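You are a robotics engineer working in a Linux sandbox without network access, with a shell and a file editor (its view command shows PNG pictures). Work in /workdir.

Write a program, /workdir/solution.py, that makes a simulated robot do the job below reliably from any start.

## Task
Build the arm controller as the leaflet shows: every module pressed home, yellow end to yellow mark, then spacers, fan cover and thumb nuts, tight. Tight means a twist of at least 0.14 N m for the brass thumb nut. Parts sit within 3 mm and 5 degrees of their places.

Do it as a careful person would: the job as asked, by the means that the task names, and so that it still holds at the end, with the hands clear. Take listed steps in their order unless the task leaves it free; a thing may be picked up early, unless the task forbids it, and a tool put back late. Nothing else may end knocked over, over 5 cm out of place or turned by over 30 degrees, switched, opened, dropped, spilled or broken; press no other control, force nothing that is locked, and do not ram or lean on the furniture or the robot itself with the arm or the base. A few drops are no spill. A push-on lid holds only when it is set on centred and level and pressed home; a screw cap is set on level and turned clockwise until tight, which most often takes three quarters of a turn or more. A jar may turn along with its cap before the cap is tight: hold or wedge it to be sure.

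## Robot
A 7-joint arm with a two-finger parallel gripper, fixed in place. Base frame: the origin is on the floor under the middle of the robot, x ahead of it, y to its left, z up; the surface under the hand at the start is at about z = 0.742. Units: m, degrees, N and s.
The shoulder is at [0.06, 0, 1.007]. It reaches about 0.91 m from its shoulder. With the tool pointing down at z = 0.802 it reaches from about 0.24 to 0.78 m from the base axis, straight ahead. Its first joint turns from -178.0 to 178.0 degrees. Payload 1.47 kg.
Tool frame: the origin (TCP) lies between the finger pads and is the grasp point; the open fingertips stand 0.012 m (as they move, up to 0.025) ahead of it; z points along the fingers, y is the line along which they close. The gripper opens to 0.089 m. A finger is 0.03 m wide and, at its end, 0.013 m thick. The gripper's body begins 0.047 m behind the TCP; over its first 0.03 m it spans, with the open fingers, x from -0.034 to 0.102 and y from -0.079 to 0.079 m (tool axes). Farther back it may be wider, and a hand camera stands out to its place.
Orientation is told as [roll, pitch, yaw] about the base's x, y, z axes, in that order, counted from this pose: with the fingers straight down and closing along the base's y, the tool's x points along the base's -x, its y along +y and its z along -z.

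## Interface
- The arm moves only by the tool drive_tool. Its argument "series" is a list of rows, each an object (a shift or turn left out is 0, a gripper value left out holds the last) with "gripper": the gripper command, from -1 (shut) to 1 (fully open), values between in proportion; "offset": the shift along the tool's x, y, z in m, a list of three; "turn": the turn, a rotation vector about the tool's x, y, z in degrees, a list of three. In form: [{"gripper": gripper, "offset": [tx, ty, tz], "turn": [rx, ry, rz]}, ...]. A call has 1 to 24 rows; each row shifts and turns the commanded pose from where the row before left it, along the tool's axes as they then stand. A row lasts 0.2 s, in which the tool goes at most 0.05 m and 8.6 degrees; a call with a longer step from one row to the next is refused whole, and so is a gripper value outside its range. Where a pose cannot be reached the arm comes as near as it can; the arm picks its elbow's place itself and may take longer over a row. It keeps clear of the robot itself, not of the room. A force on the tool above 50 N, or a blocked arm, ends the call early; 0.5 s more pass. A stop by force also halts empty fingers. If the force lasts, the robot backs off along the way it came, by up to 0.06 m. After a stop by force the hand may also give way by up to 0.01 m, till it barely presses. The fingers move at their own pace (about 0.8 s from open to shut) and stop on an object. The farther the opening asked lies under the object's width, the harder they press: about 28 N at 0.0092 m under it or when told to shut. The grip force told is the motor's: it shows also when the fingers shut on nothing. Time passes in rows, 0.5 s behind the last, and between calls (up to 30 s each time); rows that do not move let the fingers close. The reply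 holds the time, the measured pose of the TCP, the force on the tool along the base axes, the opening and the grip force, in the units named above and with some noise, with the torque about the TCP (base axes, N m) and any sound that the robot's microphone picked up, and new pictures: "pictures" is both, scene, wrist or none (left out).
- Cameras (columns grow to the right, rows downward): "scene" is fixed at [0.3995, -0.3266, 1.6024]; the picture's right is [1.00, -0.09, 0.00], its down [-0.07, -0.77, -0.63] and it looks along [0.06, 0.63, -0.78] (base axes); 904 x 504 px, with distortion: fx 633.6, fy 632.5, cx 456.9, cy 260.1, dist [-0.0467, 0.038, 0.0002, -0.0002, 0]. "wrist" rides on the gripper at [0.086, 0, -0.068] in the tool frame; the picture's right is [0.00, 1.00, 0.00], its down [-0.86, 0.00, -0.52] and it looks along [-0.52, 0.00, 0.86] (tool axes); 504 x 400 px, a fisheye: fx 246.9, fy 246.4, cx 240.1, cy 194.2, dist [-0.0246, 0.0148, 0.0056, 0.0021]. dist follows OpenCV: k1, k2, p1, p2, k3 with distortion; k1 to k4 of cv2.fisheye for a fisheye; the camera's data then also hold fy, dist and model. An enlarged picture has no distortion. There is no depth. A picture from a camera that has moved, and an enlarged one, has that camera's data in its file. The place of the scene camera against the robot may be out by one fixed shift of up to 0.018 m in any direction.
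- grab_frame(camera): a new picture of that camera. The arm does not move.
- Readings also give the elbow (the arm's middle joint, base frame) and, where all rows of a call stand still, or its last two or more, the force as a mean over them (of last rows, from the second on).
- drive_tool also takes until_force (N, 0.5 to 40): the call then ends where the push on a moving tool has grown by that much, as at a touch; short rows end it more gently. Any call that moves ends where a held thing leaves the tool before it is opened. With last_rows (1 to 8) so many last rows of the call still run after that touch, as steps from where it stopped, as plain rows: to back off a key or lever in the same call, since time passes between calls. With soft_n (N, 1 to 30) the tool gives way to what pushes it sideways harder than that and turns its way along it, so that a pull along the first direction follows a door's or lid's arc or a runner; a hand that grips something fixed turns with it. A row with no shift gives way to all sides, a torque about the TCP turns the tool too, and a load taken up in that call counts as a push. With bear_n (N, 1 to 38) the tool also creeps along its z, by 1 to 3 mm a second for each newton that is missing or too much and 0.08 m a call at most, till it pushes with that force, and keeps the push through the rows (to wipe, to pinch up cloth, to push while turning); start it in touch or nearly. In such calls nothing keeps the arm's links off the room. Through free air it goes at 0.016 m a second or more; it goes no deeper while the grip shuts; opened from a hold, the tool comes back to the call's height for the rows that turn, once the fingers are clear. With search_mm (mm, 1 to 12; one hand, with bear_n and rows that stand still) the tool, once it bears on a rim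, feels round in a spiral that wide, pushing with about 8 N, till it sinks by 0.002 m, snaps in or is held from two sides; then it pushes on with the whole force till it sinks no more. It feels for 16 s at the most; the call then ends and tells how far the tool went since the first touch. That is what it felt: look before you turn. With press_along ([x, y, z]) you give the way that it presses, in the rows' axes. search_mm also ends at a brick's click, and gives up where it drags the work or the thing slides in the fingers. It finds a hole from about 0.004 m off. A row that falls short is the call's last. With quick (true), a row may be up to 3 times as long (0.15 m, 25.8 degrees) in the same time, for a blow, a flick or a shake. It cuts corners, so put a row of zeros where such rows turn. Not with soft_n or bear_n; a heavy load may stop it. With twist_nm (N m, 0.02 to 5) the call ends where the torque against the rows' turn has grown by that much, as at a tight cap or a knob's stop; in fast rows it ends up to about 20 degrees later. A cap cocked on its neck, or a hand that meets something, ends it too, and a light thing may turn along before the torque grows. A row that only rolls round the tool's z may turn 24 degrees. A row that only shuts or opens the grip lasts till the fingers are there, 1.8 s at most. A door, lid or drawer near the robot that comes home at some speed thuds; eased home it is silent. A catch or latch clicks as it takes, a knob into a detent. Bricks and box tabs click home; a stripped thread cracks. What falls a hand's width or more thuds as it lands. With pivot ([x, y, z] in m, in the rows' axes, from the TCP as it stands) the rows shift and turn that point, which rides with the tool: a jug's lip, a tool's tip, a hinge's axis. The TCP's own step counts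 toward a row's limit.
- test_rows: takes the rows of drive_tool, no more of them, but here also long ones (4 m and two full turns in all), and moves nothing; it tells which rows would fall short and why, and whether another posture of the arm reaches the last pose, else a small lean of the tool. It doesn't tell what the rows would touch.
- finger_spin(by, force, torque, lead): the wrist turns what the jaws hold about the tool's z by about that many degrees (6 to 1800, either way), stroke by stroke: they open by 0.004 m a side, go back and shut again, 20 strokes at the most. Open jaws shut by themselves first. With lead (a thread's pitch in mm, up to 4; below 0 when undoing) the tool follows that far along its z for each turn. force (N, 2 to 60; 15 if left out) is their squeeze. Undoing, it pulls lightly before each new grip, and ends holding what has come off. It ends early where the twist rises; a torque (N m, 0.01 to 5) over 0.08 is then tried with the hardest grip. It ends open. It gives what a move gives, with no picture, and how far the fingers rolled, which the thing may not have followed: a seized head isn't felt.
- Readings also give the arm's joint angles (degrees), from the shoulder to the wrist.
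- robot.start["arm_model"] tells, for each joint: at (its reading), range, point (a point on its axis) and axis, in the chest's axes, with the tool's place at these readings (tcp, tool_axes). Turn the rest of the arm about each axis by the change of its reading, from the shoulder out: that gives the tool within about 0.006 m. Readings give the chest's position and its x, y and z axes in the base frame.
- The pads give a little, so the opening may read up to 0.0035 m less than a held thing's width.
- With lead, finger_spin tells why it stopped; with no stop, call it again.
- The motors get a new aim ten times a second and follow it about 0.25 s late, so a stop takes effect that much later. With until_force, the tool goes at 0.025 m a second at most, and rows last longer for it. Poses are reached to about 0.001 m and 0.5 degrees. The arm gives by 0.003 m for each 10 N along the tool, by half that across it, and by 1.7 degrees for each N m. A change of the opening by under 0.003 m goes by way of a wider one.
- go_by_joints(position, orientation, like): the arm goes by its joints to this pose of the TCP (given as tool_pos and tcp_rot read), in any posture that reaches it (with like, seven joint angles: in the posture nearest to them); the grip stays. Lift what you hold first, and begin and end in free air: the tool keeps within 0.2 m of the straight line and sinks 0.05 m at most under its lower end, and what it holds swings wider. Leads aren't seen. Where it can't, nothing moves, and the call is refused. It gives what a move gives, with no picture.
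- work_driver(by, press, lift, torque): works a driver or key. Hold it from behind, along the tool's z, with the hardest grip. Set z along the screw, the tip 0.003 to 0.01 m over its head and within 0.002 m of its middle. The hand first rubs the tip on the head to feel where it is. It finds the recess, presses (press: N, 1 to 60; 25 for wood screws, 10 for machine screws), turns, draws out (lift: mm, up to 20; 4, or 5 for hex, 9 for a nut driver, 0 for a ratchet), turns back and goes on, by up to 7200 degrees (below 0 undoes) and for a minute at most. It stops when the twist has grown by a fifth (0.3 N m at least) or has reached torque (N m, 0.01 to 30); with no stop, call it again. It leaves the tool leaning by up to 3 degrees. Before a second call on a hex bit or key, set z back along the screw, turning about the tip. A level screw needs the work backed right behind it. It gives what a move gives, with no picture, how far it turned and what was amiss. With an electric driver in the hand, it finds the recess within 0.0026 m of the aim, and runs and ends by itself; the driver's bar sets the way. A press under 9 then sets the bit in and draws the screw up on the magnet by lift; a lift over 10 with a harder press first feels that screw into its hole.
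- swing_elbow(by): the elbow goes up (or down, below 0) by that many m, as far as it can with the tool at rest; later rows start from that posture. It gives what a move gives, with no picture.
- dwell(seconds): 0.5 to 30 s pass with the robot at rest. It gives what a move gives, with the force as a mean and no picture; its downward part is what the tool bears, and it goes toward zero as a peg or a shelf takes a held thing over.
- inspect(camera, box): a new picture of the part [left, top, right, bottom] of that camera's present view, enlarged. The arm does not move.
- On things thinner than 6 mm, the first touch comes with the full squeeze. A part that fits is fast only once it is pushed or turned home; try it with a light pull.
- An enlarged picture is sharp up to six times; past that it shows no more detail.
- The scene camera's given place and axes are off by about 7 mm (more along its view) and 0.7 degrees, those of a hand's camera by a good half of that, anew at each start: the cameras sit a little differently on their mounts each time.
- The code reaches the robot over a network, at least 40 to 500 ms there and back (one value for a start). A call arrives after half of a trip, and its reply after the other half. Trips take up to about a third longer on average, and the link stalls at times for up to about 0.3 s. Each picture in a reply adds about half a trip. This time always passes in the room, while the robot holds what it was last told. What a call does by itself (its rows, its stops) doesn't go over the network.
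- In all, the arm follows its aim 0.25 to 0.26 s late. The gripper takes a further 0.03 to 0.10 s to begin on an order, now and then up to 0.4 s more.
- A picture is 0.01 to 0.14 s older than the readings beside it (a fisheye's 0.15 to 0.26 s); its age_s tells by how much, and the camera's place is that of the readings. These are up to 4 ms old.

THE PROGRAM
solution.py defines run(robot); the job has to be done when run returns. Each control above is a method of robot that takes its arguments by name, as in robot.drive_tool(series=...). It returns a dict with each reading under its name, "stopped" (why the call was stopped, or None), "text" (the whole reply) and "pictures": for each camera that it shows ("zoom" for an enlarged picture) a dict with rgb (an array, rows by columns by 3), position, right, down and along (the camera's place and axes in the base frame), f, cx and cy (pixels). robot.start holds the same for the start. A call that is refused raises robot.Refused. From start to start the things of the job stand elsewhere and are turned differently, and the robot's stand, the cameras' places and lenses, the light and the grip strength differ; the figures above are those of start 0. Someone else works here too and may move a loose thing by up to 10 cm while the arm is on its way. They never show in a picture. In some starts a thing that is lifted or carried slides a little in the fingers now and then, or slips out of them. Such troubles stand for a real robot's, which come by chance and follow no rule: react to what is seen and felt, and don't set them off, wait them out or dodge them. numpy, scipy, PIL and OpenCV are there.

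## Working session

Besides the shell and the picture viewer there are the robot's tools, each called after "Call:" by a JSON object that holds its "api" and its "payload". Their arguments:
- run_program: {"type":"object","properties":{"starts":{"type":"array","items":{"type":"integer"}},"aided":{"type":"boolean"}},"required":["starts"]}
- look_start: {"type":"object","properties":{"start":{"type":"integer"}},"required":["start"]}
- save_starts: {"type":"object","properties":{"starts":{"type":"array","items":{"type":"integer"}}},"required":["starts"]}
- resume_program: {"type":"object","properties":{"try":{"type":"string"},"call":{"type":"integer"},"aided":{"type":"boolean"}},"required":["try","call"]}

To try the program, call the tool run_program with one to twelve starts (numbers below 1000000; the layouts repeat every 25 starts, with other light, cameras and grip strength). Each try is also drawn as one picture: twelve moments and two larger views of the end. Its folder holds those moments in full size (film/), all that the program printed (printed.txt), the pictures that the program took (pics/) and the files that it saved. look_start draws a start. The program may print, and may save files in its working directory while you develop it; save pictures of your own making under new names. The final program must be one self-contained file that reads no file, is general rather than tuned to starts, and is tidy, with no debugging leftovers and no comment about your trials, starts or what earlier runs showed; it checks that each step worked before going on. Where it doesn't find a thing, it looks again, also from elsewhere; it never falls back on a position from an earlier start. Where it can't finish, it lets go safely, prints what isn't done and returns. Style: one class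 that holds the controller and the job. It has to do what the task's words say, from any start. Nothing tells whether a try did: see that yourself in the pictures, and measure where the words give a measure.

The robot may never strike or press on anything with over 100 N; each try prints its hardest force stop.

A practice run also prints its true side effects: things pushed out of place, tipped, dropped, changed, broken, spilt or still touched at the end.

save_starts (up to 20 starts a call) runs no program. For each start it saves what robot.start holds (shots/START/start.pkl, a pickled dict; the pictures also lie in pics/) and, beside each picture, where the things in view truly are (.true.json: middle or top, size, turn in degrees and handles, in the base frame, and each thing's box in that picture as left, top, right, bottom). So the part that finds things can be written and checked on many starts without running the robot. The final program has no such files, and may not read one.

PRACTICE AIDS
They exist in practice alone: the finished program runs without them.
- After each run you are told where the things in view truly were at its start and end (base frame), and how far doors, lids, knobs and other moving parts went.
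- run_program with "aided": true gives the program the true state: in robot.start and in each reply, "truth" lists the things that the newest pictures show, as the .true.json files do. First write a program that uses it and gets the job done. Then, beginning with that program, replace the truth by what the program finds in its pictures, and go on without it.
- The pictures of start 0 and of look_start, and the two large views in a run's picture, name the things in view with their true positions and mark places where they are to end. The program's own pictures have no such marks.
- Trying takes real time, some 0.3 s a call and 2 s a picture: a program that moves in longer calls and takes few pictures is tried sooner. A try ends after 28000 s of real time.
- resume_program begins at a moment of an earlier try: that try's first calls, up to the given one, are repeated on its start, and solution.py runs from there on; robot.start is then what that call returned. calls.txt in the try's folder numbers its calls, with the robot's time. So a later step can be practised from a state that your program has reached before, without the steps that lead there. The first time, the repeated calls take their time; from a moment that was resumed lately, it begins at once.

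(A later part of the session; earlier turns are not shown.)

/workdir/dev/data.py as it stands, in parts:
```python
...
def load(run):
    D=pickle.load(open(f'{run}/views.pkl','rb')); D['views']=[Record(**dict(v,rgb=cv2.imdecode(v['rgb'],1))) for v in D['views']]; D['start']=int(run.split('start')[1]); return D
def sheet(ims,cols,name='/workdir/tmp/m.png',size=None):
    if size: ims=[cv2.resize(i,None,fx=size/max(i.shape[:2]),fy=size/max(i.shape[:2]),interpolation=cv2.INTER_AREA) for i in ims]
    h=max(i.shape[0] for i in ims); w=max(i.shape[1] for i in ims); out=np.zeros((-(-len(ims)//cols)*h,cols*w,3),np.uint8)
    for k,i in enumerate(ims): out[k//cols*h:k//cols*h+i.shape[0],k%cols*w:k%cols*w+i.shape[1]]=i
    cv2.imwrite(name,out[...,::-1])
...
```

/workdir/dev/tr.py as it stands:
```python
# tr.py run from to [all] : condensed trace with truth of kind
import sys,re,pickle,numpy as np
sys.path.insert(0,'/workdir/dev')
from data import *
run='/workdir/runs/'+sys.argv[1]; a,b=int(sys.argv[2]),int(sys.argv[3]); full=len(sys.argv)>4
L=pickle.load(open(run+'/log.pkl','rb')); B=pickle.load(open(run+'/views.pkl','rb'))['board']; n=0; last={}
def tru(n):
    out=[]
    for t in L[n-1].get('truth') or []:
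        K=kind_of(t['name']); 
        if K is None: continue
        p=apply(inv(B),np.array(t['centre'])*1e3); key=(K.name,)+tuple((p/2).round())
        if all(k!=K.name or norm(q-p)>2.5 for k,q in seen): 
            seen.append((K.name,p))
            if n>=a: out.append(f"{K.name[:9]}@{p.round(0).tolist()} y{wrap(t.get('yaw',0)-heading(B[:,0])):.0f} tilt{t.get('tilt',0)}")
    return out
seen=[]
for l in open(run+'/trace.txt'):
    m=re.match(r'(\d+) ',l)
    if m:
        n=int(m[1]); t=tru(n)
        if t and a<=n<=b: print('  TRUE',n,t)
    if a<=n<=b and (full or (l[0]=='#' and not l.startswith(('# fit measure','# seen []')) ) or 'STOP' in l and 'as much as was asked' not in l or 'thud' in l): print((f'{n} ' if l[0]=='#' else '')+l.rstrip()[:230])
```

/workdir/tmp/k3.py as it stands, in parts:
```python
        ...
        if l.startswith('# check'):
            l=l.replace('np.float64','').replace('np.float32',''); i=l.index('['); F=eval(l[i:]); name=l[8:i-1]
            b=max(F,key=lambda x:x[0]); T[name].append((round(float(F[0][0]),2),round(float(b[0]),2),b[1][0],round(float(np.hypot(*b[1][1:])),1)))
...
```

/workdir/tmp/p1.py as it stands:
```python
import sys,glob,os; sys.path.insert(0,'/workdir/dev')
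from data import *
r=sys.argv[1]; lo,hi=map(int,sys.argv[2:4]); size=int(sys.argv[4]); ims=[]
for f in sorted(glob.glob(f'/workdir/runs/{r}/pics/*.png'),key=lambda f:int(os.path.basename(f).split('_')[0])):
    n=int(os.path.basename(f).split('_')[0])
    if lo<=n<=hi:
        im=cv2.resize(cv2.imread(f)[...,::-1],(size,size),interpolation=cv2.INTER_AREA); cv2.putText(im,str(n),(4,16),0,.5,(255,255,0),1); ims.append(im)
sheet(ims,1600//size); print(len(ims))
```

View /workdir/tmp/m.png

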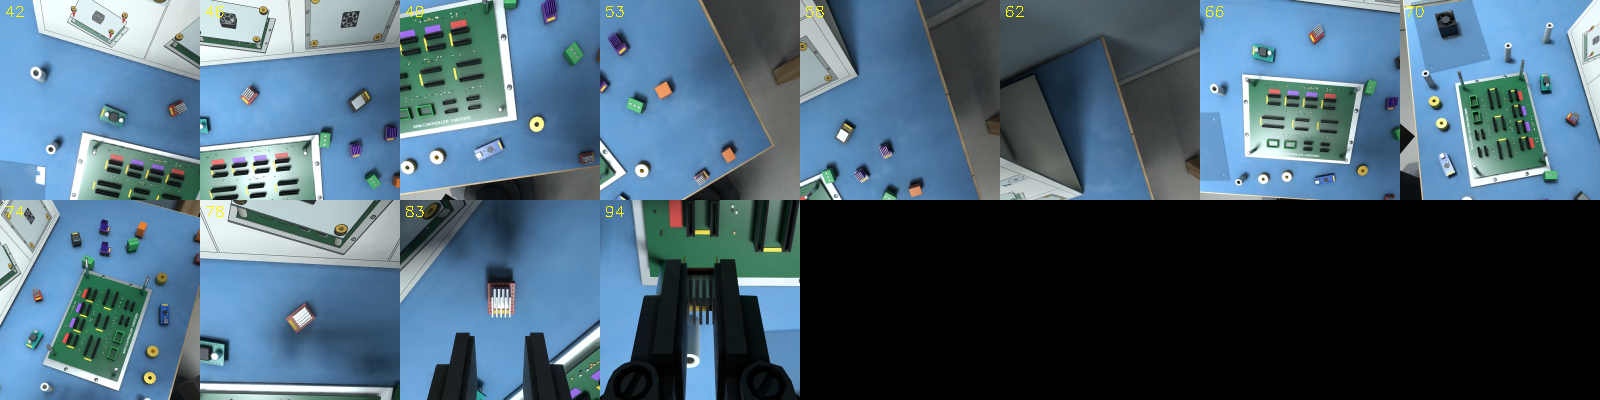

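Call:
{"api": "run_program", "payload": {"starts": [20,21,204,201,212,207], "aided": true}}

```text
start 20: the program ran to its end; ended at 2678 s after 1071 calls; force stops 0; side effects: none; picture: runs/024_start20/film.png
truly, at the start (base frame, m): white cover spacer middle [0.167, 0.319, 0.758], turned 134.0 degrees; white cover spacer middle [0.263, 0.462, 0.758], turned -107.0 degrees; white cover spacer middle [0.306, 0.55, 0.758], turned -65.0 degrees; white cover spacer middle [0.361, 0.694, 0.758], turned -163.0 degrees; clear fan cover middle [0.108, 0.453, 0.753], turned 140.0 degrees; red driver module middle [0.448, 0.411, 0.753], turned -6.0 degrees; purple driver module middle [0.54, 0.216, 0.753], turned 46.0 degrees; purple driver module middle [0.488, 0.239, 0.753], turned 54.0 degrees; red driver module middle [0.385, 0.068, 0.753], turned 139.0 degrees; blue processor stick middle [0.302, 0.2, 0.749], turned 150.0 degrees; black radio module middle [0.542, 0.284, 0.749], turned 167.0 degrees; teal power module middle [0.363, 0.451, 0.752], turned -53.0 degrees; orange relay middle [0.498, 0.148, 0.753], turned -52.0 degrees; orange relay middle [0.431, 0.036, 0.753], turned -134.0 degrees; green terminal plug middle [0.47, 0.288, 0.752], turned -145.0 degrees; green terminal plug middle [0.471, 0.184, 0.752], turned 80.0 degrees
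truly, at the end (base frame, m): white cover spacer middle [0.442, 0.302, 0.769], turned 150.0 degrees; white cover spacer middle [0.317, 0.427, 0.769], turned -40.0 degrees; white cover spacer middle [0.36, 0.221, 0.769], turned -12.0 degrees; white cover spacer middle [0.235, 0.345, 0.769], turned 17.0 degrees; clear fan cover middle [0.338, 0.324, 0.796], turned 136.0 degrees; red driver module middle [0.327, 0.386, 0.766], turned -45.0 degrees; purple driver module middle [0.352, 0.361, 0.767], turned -45.0 degrees; purple driver module middle [0.376, 0.337, 0.767], turned -45.0 degrees; red driver module middle [0.399, 0.314, 0.767], turned -45.0 degrees; blue processor stick middle [0.299, 0.359, 0.763], turned -45.0 degrees; black radio module middle [0.338, 0.32, 0.763], turned -45.0 degrees; teal power module middle [0.375, 0.283, 0.765], turned -45.0 degrees; orange relay middle [0.32, 0.281, 0.766], turned -45.0 degrees; orange relay middle [0.344, 0.257, 0.766], turned -45.0 degrees; green terminal plug middle [0.271, 0.33, 0.765], turned -45.0 degrees; green terminal plug middle [0.295, 0.306, 0.765], turned 135.0 degrees
Trying again: the blue processor is not where it was.
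Trying again: a move ended early: stopped in row 9: the held thing left the tool; the commanded pose is now the measured one.
Trying again: a move ended early: stopped in row 8: the held thing left the tool; the commanded pose is now the measured one.
The controller is built.
done 20 t 2677.7 cpu 331

start 21: the program ran to its end; ended at 2647 s after 1149 calls; force stops 0; side effects: none; picture: runs/024_start21/film.png
truly, at the start (base frame, m): white cover spacer middle [0.422, 0.601, 0.758], turned -169.0 degrees; white cover spacer middle [0.321, 0.674, 0.758], turned 66.0 degrees; white cover spacer middle [0.468, 0.524, 0.758], turned -164.0 degrees; white cover spacer middle [0.391, 0.29, 0.758], turned -59.0 degrees; clear fan cover middle [0.228, 0.531, 0.753], turned 41.0 degrees; red driver module middle [0.601, 0.23, 0.753], turned 175.0 degrees; purple driver module middle [0.703, 0.333, 0.753], turned -69.0 degrees; purple driver module middle [0.365, 0.266, 0.753], turned 38.0 degrees; red driver module middle [0.588, 0.279, 0.753], turned -42.0 degrees; blue processor stick middle [0.591, 0.399, 0.749], turned -79.0 degrees; black radio module middle [0.41, 0.238, 0.749], turned -25.0 degrees; teal power module middle [0.666, 0.25, 0.752], turned 180.0 degrees; orange relay middle [0.547, 0.135, 0.753], turned 157.0 degrees; orange relay middle [0.74, 0.386, 0.753], turned -157.0 degrees; green terminal plug middle [0.567, 0.34, 0.752], turned -98.0 degrees; green terminal plug middle [0.491, 0.212, 0.752], turned 27.0 degrees
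truly, at the end (base frame, m): white cover spacer middle [0.429, 0.291, 0.769], turned -121.0 degrees; white cover spacer middle [0.306, 0.416, 0.769], turned 62.0 degrees; white cover spacer middle [0.512, 0.373, 0.769], turned 11.0 degrees; white cover spacer middle [0.388, 0.498, 0.769], turned -29.0 degrees; clear fan cover middle [0.41, 0.395, 0.796], turned -45.0 degrees; red driver module middle [0.47, 0.384, 0.767], turned -45.0 degrees; purple driver module middle [0.446, 0.408, 0.767], turned -45.0 degrees; purple driver module middle [0.422, 0.432, 0.767], turned -45.0 degrees; red driver module middle [0.398, 0.456, 0.766], turned -45.0 degrees; blue processor stick middle [0.37, 0.43, 0.763], turned -45.0 degrees; black radio module middle [0.409, 0.39, 0.763], turned -45.0 degrees; teal power module middle [0.446, 0.353, 0.765], turned -45.0 degrees; orange relay middle [0.391, 0.351, 0.766], turned 135.0 degrees; orange relay middle [0.415, 0.328, 0.766], turned -45.0 degrees; green terminal plug middle [0.341, 0.401, 0.765], turned -45.0 degrees; green terminal plug middle [0.365, 0.377, 0.765], turned 135.0 degrees
Trying again: the teal power module is not where it was.
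Trying again: a move ended early: stopped in row 7: the held thing left the tool; the commanded pose is now the measured one.
Trying again: a move ended early: stopped in row 12: the held thing left the tool; the commanded pose is now the measured one.
The controller is built.
done 20 t 2647.1 cpu 465

start 204: the program ran to its end; ended at 2365 s after 1078 calls; force stops 0; side effects: none; picture: runs/024_start204/film.png
truly, at the start (base frame, m): white cover spacer middle [0.404, 0.595, 0.758], turned 112.0 degrees; white cover spacer middle [0.505, 0.686, 0.758], turned -169.0 degrees; white cover spacer middle [0.484, 0.392, 0.758], turned 100.0 degrees; white cover spacer middle [0.377, 0.192, 0.758], turned 42.0 degrees; clear fan cover middle [0.234, 0.454, 0.753], turned 40.0 degrees; red driver module middle [0.747, 0.228, 0.753], turned -174.0 degrees; purple driver module middle [0.514, 0.031, 0.753], turned 173.0 degrees; purple driver module middle [0.616, 0.143, 0.753], turned -14.0 degrees; red driver module middle [0.563, 0.358, 0.753], turned -116.0 degrees; blue processor stick middle [0.501, 0.128, 0.749], turned -130.0 degrees; black radio module middle [0.468, 0.077, 0.749], turned -142.0 degrees; orange relay middle [0.578, 0.318, 0.753], turned 64.0 degrees; orange relay middle [0.457, 0.133, 0.753], turned -139.0 degrees; green terminal plug middle [0.32, 0.246, 0.752], turned -159.0 degrees; green terminal plug middle [0.628, 0.086, 0.752], turned -100.0 degrees; brass thumb nut middle [0.38, 0.567, 0.748], turned 45.0 degrees
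truly, at the end (base frame, m): white cover spacer middle [0.465, 0.185, 0.769], turned 26.0 degrees; white cover spacer middle [0.341, 0.309, 0.769], turned -76.0 degrees; white cover spacer middle [0.423, 0.392, 0.769], turned 96.0 degrees; white cover spacer middle [0.548, 0.268, 0.769], turned 78.0 degrees; clear fan cover middle [0.444, 0.288, 0.796], turned -45.0 degrees; red driver module middle [0.506, 0.278, 0.767], turned -45.0 degrees; purple driver module middle [0.482, 0.302, 0.766], turned -45.0 degrees; purple driver module middle [0.457, 0.326, 0.766], turned -45.0 degrees; red driver module middle [0.433, 0.35, 0.767], turned -45.0 degrees; blue processor stick middle [0.405, 0.323, 0.763], turned -45.0 degrees; black radio module middle [0.444, 0.284, 0.763], turned -45.0 degrees; teal power module middle [0.481, 0.247, 0.765], turned -45.0 degrees; orange relay middle [0.427, 0.245, 0.766], turned 135.0 degrees; orange relay middle [0.451, 0.221, 0.766], turned -45.0 degrees; green terminal plug middle [0.377, 0.295, 0.765], turned 135.0 degrees; green terminal plug middle [0.401, 0.271, 0.765], turned -45.0 degrees
Trying again: the purple driver is not where it was.
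Trying again: the spacer has slipped.
Trying again: the thumb nut has slipped.
The controller is built.
done 20 t 2364.5 cpu 452

start 201: the program ran to its end; ended at 2276 s after 861 calls; force stops 0; side effects: none; picture: runs/024_start201/film.png
truly, at the start (base frame, m): white cover spacer middle [0.366, 0.202, 0.758], turned -129.0 degrees; white cover spacer middle [0.311, 0.595, 0.758], turned -64.0 degrees; white cover spacer middle [0.266, 0.281, 0.758], turned 71.0 degrees; white cover spacer middle [0.224, 0.54, 0.758], turned -11.0 degrees; clear fan cover middle [0.271, 0.426, 0.753], turned 45.0 degrees; red driver module middle [0.334, 0.22, 0.753], turned -54.0 degrees; purple driver module middle [0.73, 0.145, 0.753], turned 133.0 degrees; purple driver module middle [0.663, 0.08, 0.753], turned -160.0 degrees; red driver module middle [0.473, 0.099, 0.753], turned 104.0 degrees; blue processor stick middle [0.699, 0.22, 0.749], turned -65.0 degrees; black radio module middle [0.627, 0.175, 0.749], turned 19.0 degrees; teal power module middle [0.562, 0.205, 0.752], turned 127.0 degrees; orange relay middle [0.525, 0.021, 0.753], turned 42.0 degrees; orange relay middle [0.608, 0.304, 0.753], turned 22.0 degrees; green terminal plug middle [0.839, 0.291, 0.752], turned -52.0 degrees; green terminal plug middle [0.605, 0.232, 0.752], turned 177.0 degrees
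truly, at the end (base frame, m): white cover spacer middle [0.423, 0.392, 0.769], turned -95.0 degrees; white cover spacer middle [0.34, 0.31, 0.769], turned -170.0 degrees; white cover spacer middle [0.548, 0.267, 0.769], turned -34.0 degrees; white cover spacer middle [0.465, 0.185, 0.769], turned -58.0 degrees; clear fan cover middle [0.445, 0.288, 0.796], turned -45.0 degrees; red driver module middle [0.433, 0.35, 0.767], turned -45.0 degrees; purple driver module middle [0.481, 0.302, 0.767], turned -45.0 degrees; purple driver module middle [0.457, 0.326, 0.767], turned -45.0 degrees; red driver module middle [0.506, 0.278, 0.766], turned -45.0 degrees; blue processor stick middle [0.405, 0.323, 0.763], turned -45.0 degrees; black radio module middle [0.444, 0.284, 0.763], turned -45.0 degrees; teal power module middle [0.481, 0.247, 0.765], turned -45.0 degrees; orange relay middle [0.451, 0.221, 0.766], turned 135.0 degrees; orange relay middle [0.427, 0.245, 0.766], turned -45.0 degrees; green terminal plug middle [0.401, 0.271, 0.765], turned -45.0 degrees; green terminal plug middle [0.377, 0.295, 0.765], turned 135.0 degrees
The controller is built.
done 20 t 2275.7 cpu 264

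start 212: the program ran to its end; ended at 3945 s after 1830 calls; force stops 1, the hardest at 50 N; side effects: ctl nut on the floor; picture: runs/024_start212/film.png
truly, at the start (base frame, m): white cover spacer middle [0.486, 0.494, 0.758], turned -88.0 degrees; white cover spacer middle [0.432, 0.481, 0.758], turned -162.0 degrees; white cover spacer middle [0.45, 0.534, 0.758], turned 101.0 degrees; white cover spacer middle [0.387, 0.577, 0.758], turned -127.0 degrees; clear fan cover middle [0.259, 0.497, 0.753], turned -129.0 degrees; red driver module middle [0.683, 0.209, 0.753], turned 74.0 degrees; purple driver module middle [0.755, 0.244, 0.753], turned 65.0 degrees; purple driver module middle [0.465, 0.121, 0.753], turned -26.0 degrees; red driver module middle [0.602, 0.031, 0.753], turned -169.0 degrees; blue processor stick middle [0.589, 0.191, 0.749], turned 8.0 degrees; black radio module middle [0.674, 0.148, 0.749], turned 171.0 degrees; teal power module middle [0.585, 0.123, 0.752], turned -48.0 degrees; orange relay middle [0.754, 0.156, 0.753], turned 115.0 degrees; orange relay middle [0.678, 0.319, 0.753], turned -29.0 degrees; green terminal plug middle [0.585, 0.423, 0.752], turned -124.0 degrees; green terminal plug middle [0.863, 0.306, 0.752], turned 150.0 degrees
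truly, at the end (base frame, m): white cover spacer middle [0.583, 0.303, 0.769], turned -114.0 degrees; white cover spacer middle [0.459, 0.427, 0.769], turned -87.0 degrees; white cover spacer middle [0.5, 0.22, 0.769], turned 130.0 degrees; white cover spacer middle [0.376, 0.346, 0.769], turned -52.0 degrees; clear fan cover middle [0.479, 0.325, 0.796], turned 135.0 degrees; red driver module middle [0.541, 0.313, 0.766], turned -45.0 degrees; purple driver module middle [0.517, 0.337, 0.766], turned -45.0 degrees; red driver module middle [0.469, 0.386, 0.766], turned -45.0 degrees; blue processor stick middle [0.441, 0.358, 0.763], turned -45.0 degrees; black radio module middle [0.479, 0.32, 0.763], turned -45.0 degrees; teal power module middle [0.516, 0.283, 0.765], turned -45.0 degrees; orange relay middle [0.486, 0.257, 0.766], turned 135.0 degrees; orange relay middle [0.462, 0.281, 0.766], turned 135.0 degrees; green terminal plug middle [0.412, 0.331, 0.765], turned -45.0 degrees; green terminal plug middle [0.436, 0.306, 0.765], turned 135.0 degrees; brass thumb nut middle [0.583, 0.303, 0.794], turned 59.0 degrees
Trying again: the green plug has slipped.
Trying again: a move ended early: stopped in row 11: the held thing left the tool; the commanded pose is now the measured one.
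Trying again: the nut did not run down its stud.
Giving up: no thumb nut was found.
Not fitted: thumb nut
done 19 t 3944.8 cpu 484

start 207: the program ran to its end; ended at 2678 s after 1145 calls; force stops 0; side effects: none; picture: runs/024_start207/film.png
truly, at the start (base frame, m): white cover spacer middle [0.415, 0.646, 0.758], turned -135.0 degrees; white cover spacer middle [0.489, 0.487, 0.758], turned -71.0 degrees; white cover spacer middle [0.439, 0.625, 0.758], turned -71.0 degrees; white cover spacer middle [0.367, 0.672, 0.758], turned 62.0 degrees; clear fan cover middle [0.281, 0.492, 0.753], turned -151.0 degrees; red driver module middle [0.417, 0.263, 0.753], turned -52.0 degrees; purple driver module middle [0.61, 0.105, 0.753], turned -100.0 degrees; purple driver module middle [0.584, 0.154, 0.753], turned -19.0 degrees; red driver module middle [0.57, 0.064, 0.753], turned -93.0 degrees; blue processor stick middle [0.593, 0.214, 0.749], turned 158.0 degrees; black radio module middle [0.355, 0.245, 0.749], turned 25.0 degrees; teal power module middle [0.625, 0.248, 0.752], turned 128.0 degrees; orange relay middle [0.773, 0.254, 0.753], turned 133.0 degrees; orange relay middle [0.543, 0.133, 0.753], turned -166.0 degrees; green terminal plug middle [0.525, 0.17, 0.752], turned -51.0 degrees; green terminal plug middle [0.582, 0.382, 0.752], turned 177.0 degrees
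truly, at the end (base frame, m): white cover spacer middle [0.501, 0.22, 0.769], turned 129.0 degrees; white cover spacer middle [0.458, 0.428, 0.769], turned -31.0 degrees; white cover spacer middle [0.583, 0.303, 0.769], turned 96.0 degrees; white cover spacer middle [0.376, 0.345, 0.769], turned 57.0 degrees; clear fan cover middle [0.48, 0.324, 0.796], turned 135.0 degrees; red driver module middle [0.469, 0.385, 0.767], turned -45.0 degrees; purple driver module middle [0.517, 0.337, 0.767], turned -45.0 degrees; purple driver module middle [0.493, 0.361, 0.767], turned -45.0 degrees; red driver module middle [0.541, 0.313, 0.767], turned -45.0 degrees; blue processor stick middle [0.44, 0.359, 0.763], turned -45.0 degrees; black radio module middle [0.479, 0.32, 0.763], turned -45.0 degrees; teal power module middle [0.516, 0.283, 0.765], turned -45.0 degrees; orange relay middle [0.486, 0.257, 0.766], turned -45.0 degrees; orange relay middle [0.462, 0.281, 0.766], turned 135.0 degrees; green terminal plug middle [0.436, 0.306, 0.765], turned -45.0 degrees; green terminal plug middle [0.412, 0.33, 0.765], turned 135.0 degrees
Trying again: the purple driver is not where it was.
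The controller is built.
done 20 t 2677.9 cpu 697
```

```bash
cd /workdir; r=runs/024_start212; grep -n "!!!!!\|=====" $r/trace.txt | tail -12; grep -n "STOP" $r/trace.txt | grep -v "as much as was asked\|torque asked" | cut -c1-260; echo; grep -h "# pressed" runs/024*/trace.txt | awk '{print NF-2}' | sort | uniq -c;  grep -h "# pressed" runs/024*/trace.txt | awk 'NF>5' | head -20; grep -h "# check" runs/024*/trace.txt | grep -c False
```

```text
959:# ===== 12 spacer
1009:# ===== 13 spacer
1059:# ===== 14 spacer
1110:# ===== 15 fan cover
1159:# ===== 16 thumb nut
1204:# ===== 17 thumb nut
1253:# ===== 18 thumb nut
1271:# !!!!! a move ended early: stopped in row 11: the held thing left the tool; the commanded pose is now the measured one 
1273:# ===== 18 thumb nut
1608:# !!!!! the nut did not run down its stud 
1616:# ===== 18 thumb nut
1686:# ===== 19 thumb nut
942:691 drive series=3 bear_n=10 search_mm=3 t1302.8 [459.2, 426.0, 793.8] [1.0, 0.5, -45.3] gap 13.6 STOP stopped in row 3: it sank and bears again, or is held from two sides ['mean force: [-1.56, -1.24, 6.47]', 'the tool went since the first touch: [0.0, -0.
1270:927 drive series=11 t1936.7 [501.9, 214.1, 843.1] [0.0, 0.1, -52.3] gap 0.0 STOP stopped in row 11: the held thing left the tool ['heard: thud, thud']
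1603:1193 finger_spin by=1440 force=20 torque=0.22 lead=1 t2524.9 [501.1, 220.7, 812.6] [-0.3, -0.5, -171.0] gap 21.5 Mz0.11 STOP the force on the tool passed its limit at 50 N (the readings are from after the stop) ['stops so far: 1, the hardest at 50 N', 'fi
1606:1196 finger_spin by=-1440 force=20 torque=0.44 lead=-1 t2702.8 [499.9, 221.4, 825.1] [-0.9, -0.1, 39.5] gap 20.7 STOP it has come off its thread and is still held ['stops so far: 1, the hardest at 50 N', 'fingers rolled: -540.0', 'strokes: 4']

     61 3
      5 4
# pressed -0.59 [-3.0, 6.0, 0.0]
# pressed 0.84 [0.0, 14.0, 3.0]
# pressed 0.79 [1.0, 14.0, 4.0]
# pressed 0.05 [3.0, 15.0, 1.0]
# pressed -0.5 [1.0, 13.0, 1.0]
0
```

```bash
cd /workdir; r=runs/024_start212; sed -n 1560,1690p $r/trace.txt | grep -v "dwell\|inspect\|go_by_j\|# support" | sed 's/np.float64//g' | cut -c1-250 | head -60; python dev/tr.py 024_start212 915 1215 | grep "TRUE\|studied\|moving\|board search\|vote" | sed 's/np.float64//g' | cut -c1-170 | head -50
```

```text
# seen ['thumb nut@[-129.0, -126.0] y54 m1.00 t1.50']
# studied thumb nut@[-129.0, -126.0] y145 m0.95 t1.15 q0.95 z-0.9 ['thum']
1168 drive series=1 g=31.5 t2335.1 [299.3, 325.8, 818.7] [0.1, -0.1, 99.6] gap 32.2
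# fit pick thumb nut q0.73 [0.12, -0.08, -0.14, 0.0, -0.0, -1.83]
1171 drive series=1 t2337.5 [298.7, 326.1, 793.1] [0.2, 0.0, 98.1] gap 32.2
1172 drive series=3 until_force=5 t2339.6 [298.2, 325.9, 767.7] [0.1, -0.1, 98.1] gap 32.2
1173 drive series=1 g=0.0 t2340.9 [298.2, 326.0, 767.9] [0.1, -0.1, 97.6] gap 22.2
1174 drive series=1 until_force=12 t2342.0 [298.1, 325.8, 778.2] [0.1, -0.1, 97.6] gap 22.2
1175 drive series=3 t2343.4 [298.2, 325.9, 833.6] [0.1, 0.0, 97.6] gap 22.2
1176 drive series=24 t2349.2 [445.5, 265.8, 841.6] [-0.2, 0.0, -109.2] gap 22.2
1177 drive series=10 t2351.9 [501.6, 220.6, 844.7] [-0.1, 0.1, -44.9] gap 22.2
# fit measure_grip thumb nut q0.68 [0.28, -0.28, 0.59, 0.07, -0.84, -0.03]
# fit measure_grip thumb nut q0.29 [0.01, 0.04, -0.99, 0.09, 2.78, -0.01]
# fit measure_grip thumb nut q0.26 [-0.02, 0.12, -0.74, 0.03, 2.22, 0.0]
# fit measure_grip thumb nut q0.32 [-0.06, 0.29, 0.2, 0.01, -1.72, 0.0]
1180 drive series=1 until_force=2.5 t2355.0 [500.7, 220.3, 824.2] [-0.2, 0.2, -45.0] gap 22.2
1181 drive series=2 until_force=5 t2356.1 [500.9, 220.3, 824.7] [-0.1, 0.1, -45.0] gap 22.2
1182 drive series=2 until_force=5 t2357.2 [499.5, 221.1, 825.0] [-0.1, 0.1, -45.0] gap 22.2
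1183 drive series=2 until_force=5 t2358.3 [499.5, 221.0, 824.9] [-0.1, 0.1, -45.0] gap 22.2
1184 drive series=2 until_force=5 t2359.4 [500.7, 221.2, 824.7] [-0.1, 0.1, -45.0] gap 22.2
1185 drive series=2 until_force=5 t2360.6 [500.7, 221.2, 824.8] [-0.1, 0.1, -45.0] gap 22.2
1186 drive series=2 until_force=5 t2361.7 [500.7, 221.2, 824.8] [-0.1, 0.1, -45.0] gap 22.2
# miss [0.32, 0.25, 9.9]
1187 drive series=1 until_force=2 t2362.9 [500.7, 220.9, 819.7] [-0.2, 0.2, -45.0] gap 22.2 STOP stopped in row 1: the force on the tool changed by as much as was asked
1188 drive series=17 bear_n=3 t2367.0 [500.5, 220.6, 818.8] [0.0, -0.1, 59.8] gap 22.2 F[-0.6, -1.8, 3.8]
1189 drive series=1 until_force=2.5 t2368.2 [500.5, 220.6, 818.8] [0.0, -0.1, 59.6] gap 22.2 STOP stopped in row 1: the force on the tool changed by as much as was asked
1190 drive series=1 until_force=4 t2369.1 [500.5, 220.6, 818.8] [0.0, 0.0, 60.1] gap 22.2
1191 finger_spin by=1440 force=20 torque=0.22 lead=1 t2438.7 [501.3, 220.6, 814.5] [0.5, 0.3, 9.2] gap 32.6 ['fingers rolled: 1130.0', 'strokes: 7']
1192 finger_spin by=1440 force=20 torque=0.22 lead=1 t2498.3 [500.6, 220.6, 812.9] [0.2, 0.1, 8.5] gap 33.2 ['fingers rolled: 720.0', 'strokes: 7']
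1193 finger_spin by=1440 force=20 torque=0.22 lead=1 t2524.9 [501.1, 220.7, 812.6] [-0.3, -0.5, -171.0] gap 21.5 Mz0.11 STOP the force on the tool passed its limit at 50 N (the readings are from after the stop) ['stops so far: 1, the hardest at 50 N'
1194 finger_spin by=-1440 force=20 torque=0.44 lead=-1 t2589.2 [500.6, 220.9, 815.5] [-0.4, 0.5, 9.3] gap 33.4 ['stops so far: 1, the hardest at 50 N', 'fingers rolled: -900.0', 'strokes: 6']
1195 finger_spin by=-1440 force=20 torque=0.44 lead=-1 t2659.1 [500.1, 220.7, 818.7] [-0.9, 0.3, 39.3] gap 32.4 ['stops so far: 1, the hardest at 50 N', 'fingers rolled: -930.0', 'strokes: 6']
1196 finger_spin by=-1440 force=20 torque=0.44 lead=-1 t2702.8 [499.9, 221.4, 825.1] [-0.9, -0.1, 39.5] gap 20.7 STOP it has come off its thread and is still held ['stops so far: 1, the hardest at 50 N', 'fingers rolled: -540.0', 'strokes: 4']
# screwed [-0.09, 0.53, 10.21]
# !!!!! the nut did not run down its stud 
1197 drive series=2 until_force=20 t2705.8 [499.5, 222.3, 882.0] [-0.9, -0.1, 39.5] gap 20.7 ['stops so far: 1, the hardest at 50 N']
1198 drive series=24 t2712.0 [537.4, 185.8, 832.5] [-3.0, -0.1, -96.2] gap 20.7 ['stops so far: 1, the hardest at 50 N']
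1199 drive series=12 t2715.1 [567.2, 161.9, 834.9] [0.2, 0.1, -164.0] gap 20.7 ['stops so far: 1, the hardest at 50 N']
1200 drive series=3 t2716.4 [566.5, 162.6, 794.9] [0.2, 0.1, -163.9] gap 20.7 ['stops so far: 1, the hardest at 50 N']
1201 drive series=1 until_force=2.5 t2718.6 [565.9, 162.3, 768.6] [0.2, 0.0, -163.9] gap 20.7 STOP stopped in row 1: the force on the tool changed by as much as was asked ['stops so far: 1, the hardest at 50 N']
1202 drive series=1 g=29.2 t2719.7 [566.0, 162.3, 768.6] [0.2, 0.0, -163.9] gap 29.0 ['stops so far: 1, the hardest at 50 N']
1203 drive series=4 t2721.2 [566.1, 162.6, 818.4] [0.2, 0.0, -163.9] gap 29.0 ['stops so far: 1, the hardest at 50 N']
# ===== 18 thumb nut
# board search None
# seen ['thumb nut@[176.0, -53.0] y43 m1.00 t1.50']
# studied thumb nut@[176.0, -53.0] y32 m0.97 t1.17 q0.97 z0.0 ['thum']
1224 drive series=1 g=31.5 t2763.6 [565.8, 162.6, 819.9] [0.1, 0.0, 62.0] gap 31.4 ['stops so far: 1, the hardest at 50 N']
# fit pick thumb nut q0.66 [-0.02, -0.15, 0.25, 0.0, 0.0, -12.9]
1227 drive series=2 t2766.3 [566.9, 161.6, 795.5] [0.1, 0.0, 49.0] gap 31.4 ['stops so far: 1, the hardest at 50 N']
1228 drive series=3 until_force=5 t2768.4 [565.6, 161.4, 769.8] [0.1, 0.0, 49.1] gap 31.4 ['stops so far: 1, the hardest at 50 N']
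1229 drive series=1 g=0.0 t2769.5 [565.6, 161.4, 769.8] [0.1, 0.0, 49.1] gap 21.3 ['stops so far: 1, the hardest at 50 N']
1230 drive series=1 until_force=12 t2770.8 [565.2, 161.3, 780.4] [0.1, 0.0, 49.1] gap 21.3 ['stops so far: 1, the hardest at 50 N']
1231 drive series=3 t2772.1 [565.8, 162.2, 835.2] [0.1, 0.0, 49.1] gap 21.3 ['stops so far: 1, the hardest at 50 N']
1232 drive series=24 t2777.9 [519.9, 205.3, 841.8] [0.0, -0.1, -126.9] gap 20.4 ['stops so far: 1, the hardest at 50 N']
1233 drive series=10 t2780.6 [499.9, 221.7, 845.2] [-0.1, 0.0, -50.1] gap 20.4 ['stops so far: 1, the hardest at 50 N']
# fit measure_grip thumb nut q0.17 [-0.14, -0.53, -0.17, -0.78, 0.24, 0.02]
# fit measure_grip thumb nut q0.63 [0.15, -0.08, -0.18, -1.41, 0.47, 0.02]
# fit measure_grip thumb nut q0.17 [0.24, -0.01, -0.04, -0.71, 0.17, 0.01]
# fit measure_grip thumb nut q0.19 [0.18, 0.24, 0.72, 1.95, -0.53, 0.01]
# SLID 2.7
937 # board search None
986 # studied thumb nut@[-321.0, -175.0] y-152 up-0.00 m0.13 t0.00 q0.13 z0.0 ['thum']
1002 # studied thumb nut@[-344.0, -48.0] y46 up-1.00 m0.12 t0.00 q0.12 z0.0 ['thum']
1014 # studied thumb nut@[361.0, 259.0] y94 up0.00 m0.04 t-0.00 q0.04 z-0.0 ['thum']
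1025 # studied thumb nut@[-337.0, -173.0] y45 m0.13 t0.00 q0.13 z-0.0 ['thum']
1041 # studied thumb nut@[352.0, 74.0] y77 up-0.01 m0.15 t0.00 q0.15 z-0.1 ['thum']
1051 # studied thumb nut@[365.0, 81.0] y129 up-0.01 m0.12 t0.00 q0.12 z-0.1 ['thum']
1061 # studied thumb nut@[364.0, 69.0] y148 up0.00 m0.11 t0.00 q0.11 z0.0 ['thum']
1070 # studied thumb nut@[359.0, 220.0] y94 up0.00 m0.04 t-0.00 q0.04 z-0.0 ['thum']
1080 # studied thumb nut@[350.0, 90.0] y73 up0.02 m0.17 t0.00 q0.17 z-0.0 ['thum']
1099 # studied thumb nut@[-345.0, 22.0] y45 up-1.00 m0.10 t0.00 q0.10 z0.1 ['thum']
1108 # studied thumb nut@[359.0, 199.0] y97 up-0.00 m0.03 t-0.00 q0.03 z-0.0 ['thum']
1124 # studied thumb nut@[360.0, 248.0] y94 up0.00 m0.04 t-0.00 q0.04 z-0.0 ['thum']
1136 # studied thumb nut@[360.0, 342.0] y65 up0.00 m0.00 t-0.00 q0.00 z0.0 ['thum']
1156 # studied thumb nut@[-343.0, -16.0] y45 up-1.00 m0.09 t-0.00 q0.09 z-0.1 ['thum']
1166 # studied thumb nut@[-129.0, -126.0] y145 m0.95 t1.15 q0.95 z-0.9 ['thum']
1212 # board search None
```

```bash
cd /workdir; cat > tmp/n1.py <<'E'
import pickle,glob,numpy as np
L=pickle.load(open('runs/024_start212/log.pkl','rb'))
for n in (1191,1192,1193): print([l for l in L[n-1]['text'].split('\n') if not l.startswith(('joint','chest','elbow','t:','tool_pos','tcp'))])
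for r in sorted(glob.glob('runs/024*')+glob.glob('runs/019*')):
    try: L=pickle.load(open(r+'/log.pkl','rb'))
    except Exception: continue
    out=[]
    for a,e in zip(L,L[1:]):
        if e['name']=='finger_spin' and e['kw']['by']>0: out.append(('| ' if a['name']!='finger_spin' else '')+f"{e['fingers rolled']:.0f}/{e['strokes']}{'*' if e['stopped'] else ''}")
    print(r[-7:],' '.join(out))
E
python tmp/n1.py
```

```text
['wrist_force: [-0.2, -0.2, 0.9]', 'mean force: [-0.09, 0.35, -0.02]', 'moment: [-0.01, -0.04, 0.02]', 'finger_gap: 0.0326', 'gripper_force: 0.0', 'fingers rolled: 1130.0', 'strokes: 7']
['wrist_force: [-0.7, -0.2, -0.1]', 'mean force: [-0.16, -0.29, -0.31]', 'moment: [0.0, -0.02, -0.04]', 'finger_gap: 0.0332', 'gripper_force: 0.2', 'fingers rolled: 720.0', 'strokes: 7']
['wrist_force: [0.6, -0.2, 0.4]', 'mean force: [0.32, 1.19, 1.15]', 'moment: [0.02, -0.06, 0.11]', 'finger_gap: 0.0215', 'gripper_force: 25.9', 'stops so far: 1, the hardest at 50 N', 'stopped: the force on the tool passed its limit at 50 N (the readings are from after the stop); the commanded pose is now the measured one', 'fingers rolled: 180.0', 'strokes: 2']
tart150 | 1120/7 821/7* | 1110/7 820/7* | 1100/7 836/7* | 1100/7 843/7*
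tart151 
tart152 | 1090/7 881/7 148/6* | 1090/7 835/7* | 950/6 804/7 155/4* | 960/6 1037/8 43/3*
tart154 
tart155 | 1090/7 847/7* | 1090/7 847/7* | 1080/7 852/7* | 1090/7 825/7*
tart156 | 1100/7 847/7* | 1120/7 800/7* | 1090/7 847/7* | 1080/7 872/7*
tart157 | 1120/7 820/7* | 1130/7 820/7* | 1090/7 846/7* | 1100/7 821/7*
tart159 | 1130/7 800/7* | 1120/7 799/7* | 1130/7 820/7* | 1100/7 821/7*
tart161 | 1130/7 821/7* | 1110/7 821/7* | 1090/7 872/7* | 1080/7 872/7*
tart162 | 1120/7 814/7* | 1110/7 881/7 139/3* | 1130/7 799/8* | 1100/7 837/7*
start20 | 990/7 981/8* | 1130/7 795/7* | 1090/7 878/7* | 1080/7 866/10*
tart201 | 1130/7 795/7* | 1120/7 821/7* | 1080/7 872/7* | 1080/7 888/9 125/4*
tart204 | 1120/7 821/7* | 1120/7 800/7* | 1100/7 853/7* | 1090/7 847/7*
tart207 | 1120/7 821/7* | 1120/7 820/7* | 1100/7 881/7 2/2* | 1080/7 872/7*
start21 | 1110/7 846/7* | 1120/7 820/7* | 1100/7 870/7 2/2* | 1100/7 846/7*
tart212 | 1120/7 821/7* | 1110/7 846/7* | 1130/7 720/7 180/2* | 1090/7 846/7*
```

```bash
cd /workdir; for r in runs/024* runs/019*; do grep -B3 "!!!!!" $r/trace.txt | grep -v "^--" | grep -B3 "slipped\|left the tool" | grep "drive" | tail -n 20 | grep "gap 0\|gap [0-3]\.\|left the" | sed 's/STOP stopped in//; s/: the held thing left the tool//' | cut -c1-150 | sed "s/^/${r: -3} /"; done
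```

```text
t20 423 drive series=12 t831.2 [392.5, 182.0, 839.8] [0.1, 0.1, -77.8] gap 0.2  row 9
t20 764 drive series=8 t1545.2 [247.2, 393.0, 864.4] [-0.2, 0.1, 124.8] gap 0.0  row 8
204 624 drive series=3 t1027.5 [405.4, 594.7, 848.6] [-0.1, 0.1, -136.3] gap 0.0
204 891 drive series=3 t1740.5 [380.7, 566.3, 832.8] [-0.1, -0.2, -123.3] gap 0.1
t21 670 drive series=8 t1221.5 [506.3, 423.1, 856.2] [0.4, -0.3, -65.7] gap 0.0  row 7
t21 1030 drive series=14 t2163.0 [458.8, 287.1, 844.5] [0.2, -0.1, -68.6] gap 0.0  row 12
212 927 drive series=11 t1936.7 [501.9, 214.1, 843.1] [0.0, 0.1, -52.3] gap 0.0  row 11 ['heard: thud, thud']
152 172 drive series=3 t284.2 [389.4, -361.7, 806.6] [-0.4, 0.1, 69.2] gap 0.1 F[1.1, -1.7, 2.8]  row 3
152 720 drive series=2 t1359.8 [362.8, 111.5, 796.0] [0.1, -3.7, -162.9] gap 3.8
161 174 drive series=14 t293.2 [516.7, 343.7, 844.7] [-0.2, 0.0, 139.4] gap 0.2  row 14
161 734 drive series=21 t1434.3 [474.0, 435.6, 848.5] [12.4, 29.0, -112.2] gap 0.1 F[2.7, -1.9, -0.3] Mz0.12  row 15
161 1007 drive series=3 t2239.3 [571.3, 238.7, 833.1] [0.0, 0.0, 124.6] gap 0.1
```

```bash
cd /workdir; python tmp/p1.py 023_start20 150 370 200
```

```text
38
```

View /workdir/tmp/m.png

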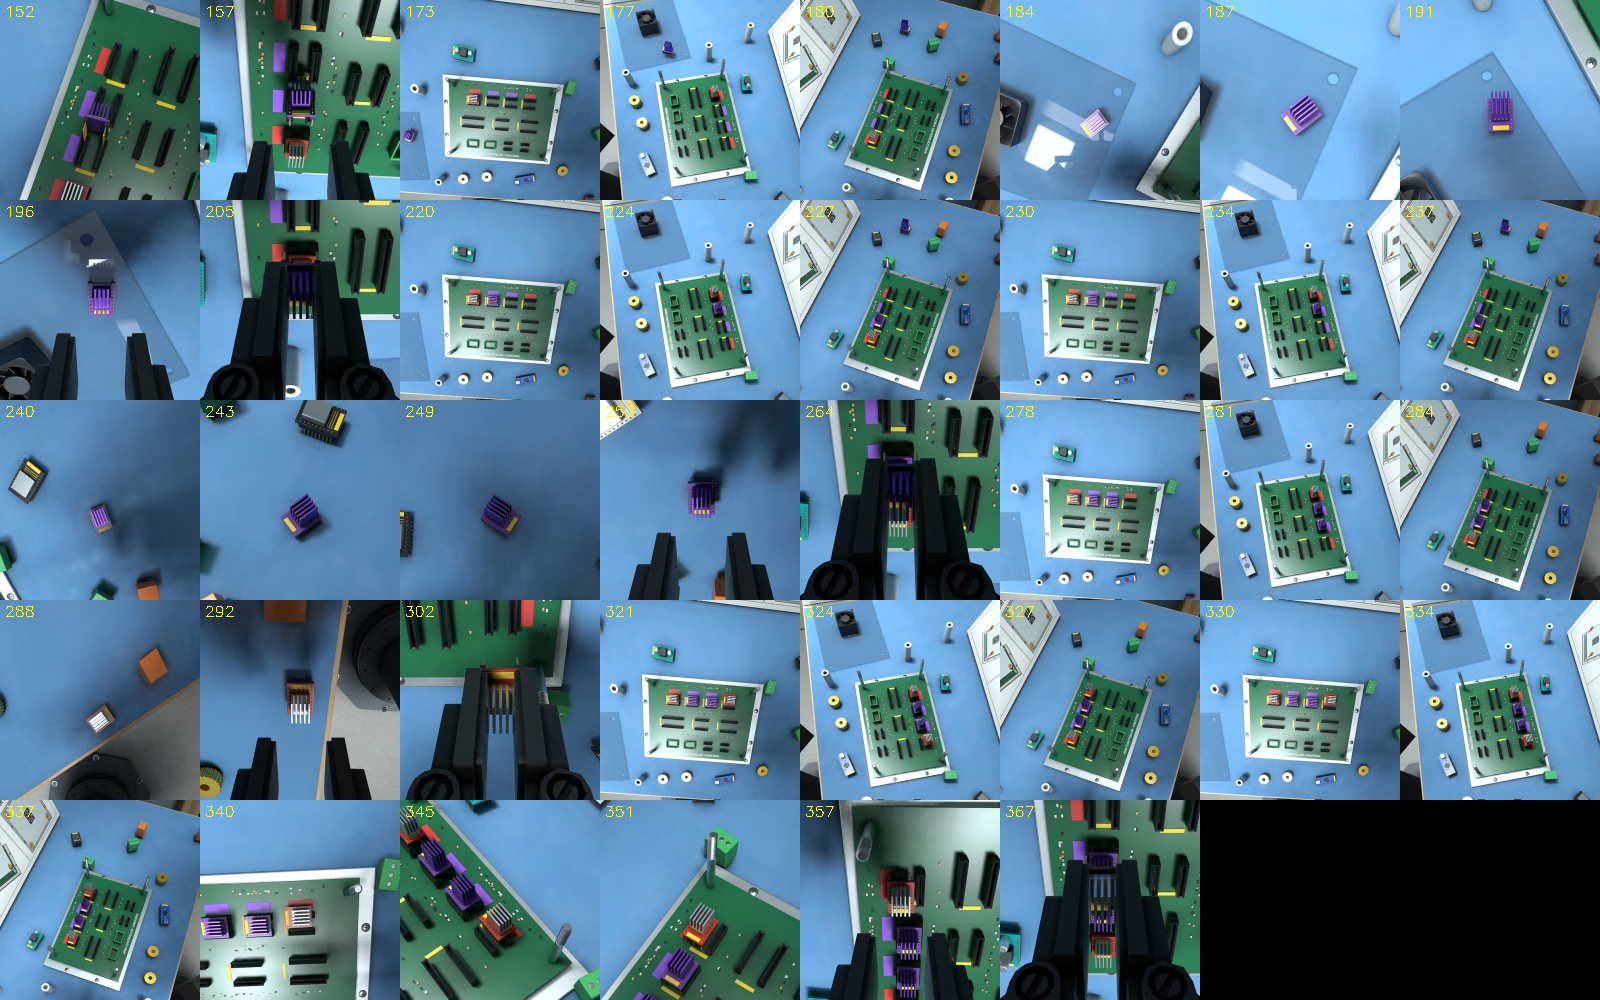

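```bash
cd /workdir; sed -n 288,322p runs/023_start20/calls.txt | tr '\n' ';'; python - <<'E'
import sys,glob; sys.path.insert(0,'/workdir/dev')
from data import *
sheet([cv2.resize(cv2.imread(glob.glob(f'/workdir/runs/023_start20/pics/{n}_*.png')[0])[...,::-1],(520,520)) for n in (292,302,340,345,351,357)],3)
E
```

```text
288 626.1 s go_by_joints;289 627.5 s dwell;290 627.9 s inspect;291 635.2 s go_by_joints;292 636.6 s dwell;293 637.0 s inspect;294 641.9 s go_by_joints;295 643.3 s dwell;296 643.6 s inspect;297 645.6 s go_by_joints;298 649.4 s go_by_joints;299 650.5 s go_by_joints;300 652.0 s dwell;301 652.4 s inspect;302 655.2 s go_by_joints;303 661.2 s go_by_joints;304 662.8 s go_by_joints;305 664.2 s dwell;306 664.6 s inspect;307 696.5 s go_by_joints;308 698.2 s go_by_joints;309 699.9 s drive_tool;310 701.2 s dwell;311 701.6 s inspect;312 703.1 s drive_tool;313 705.4 s drive_tool;314 706.7 s drive_tool;315 708.0 s drive_tool;316 709.3 s drive_tool;317 710.6 s drive_tool;318 712.1 s drive_tool;319 713.2 s drive_tool;320 714.6 s dwell;321 715.0 s inspect;322 718.1 s drive_tool;
```

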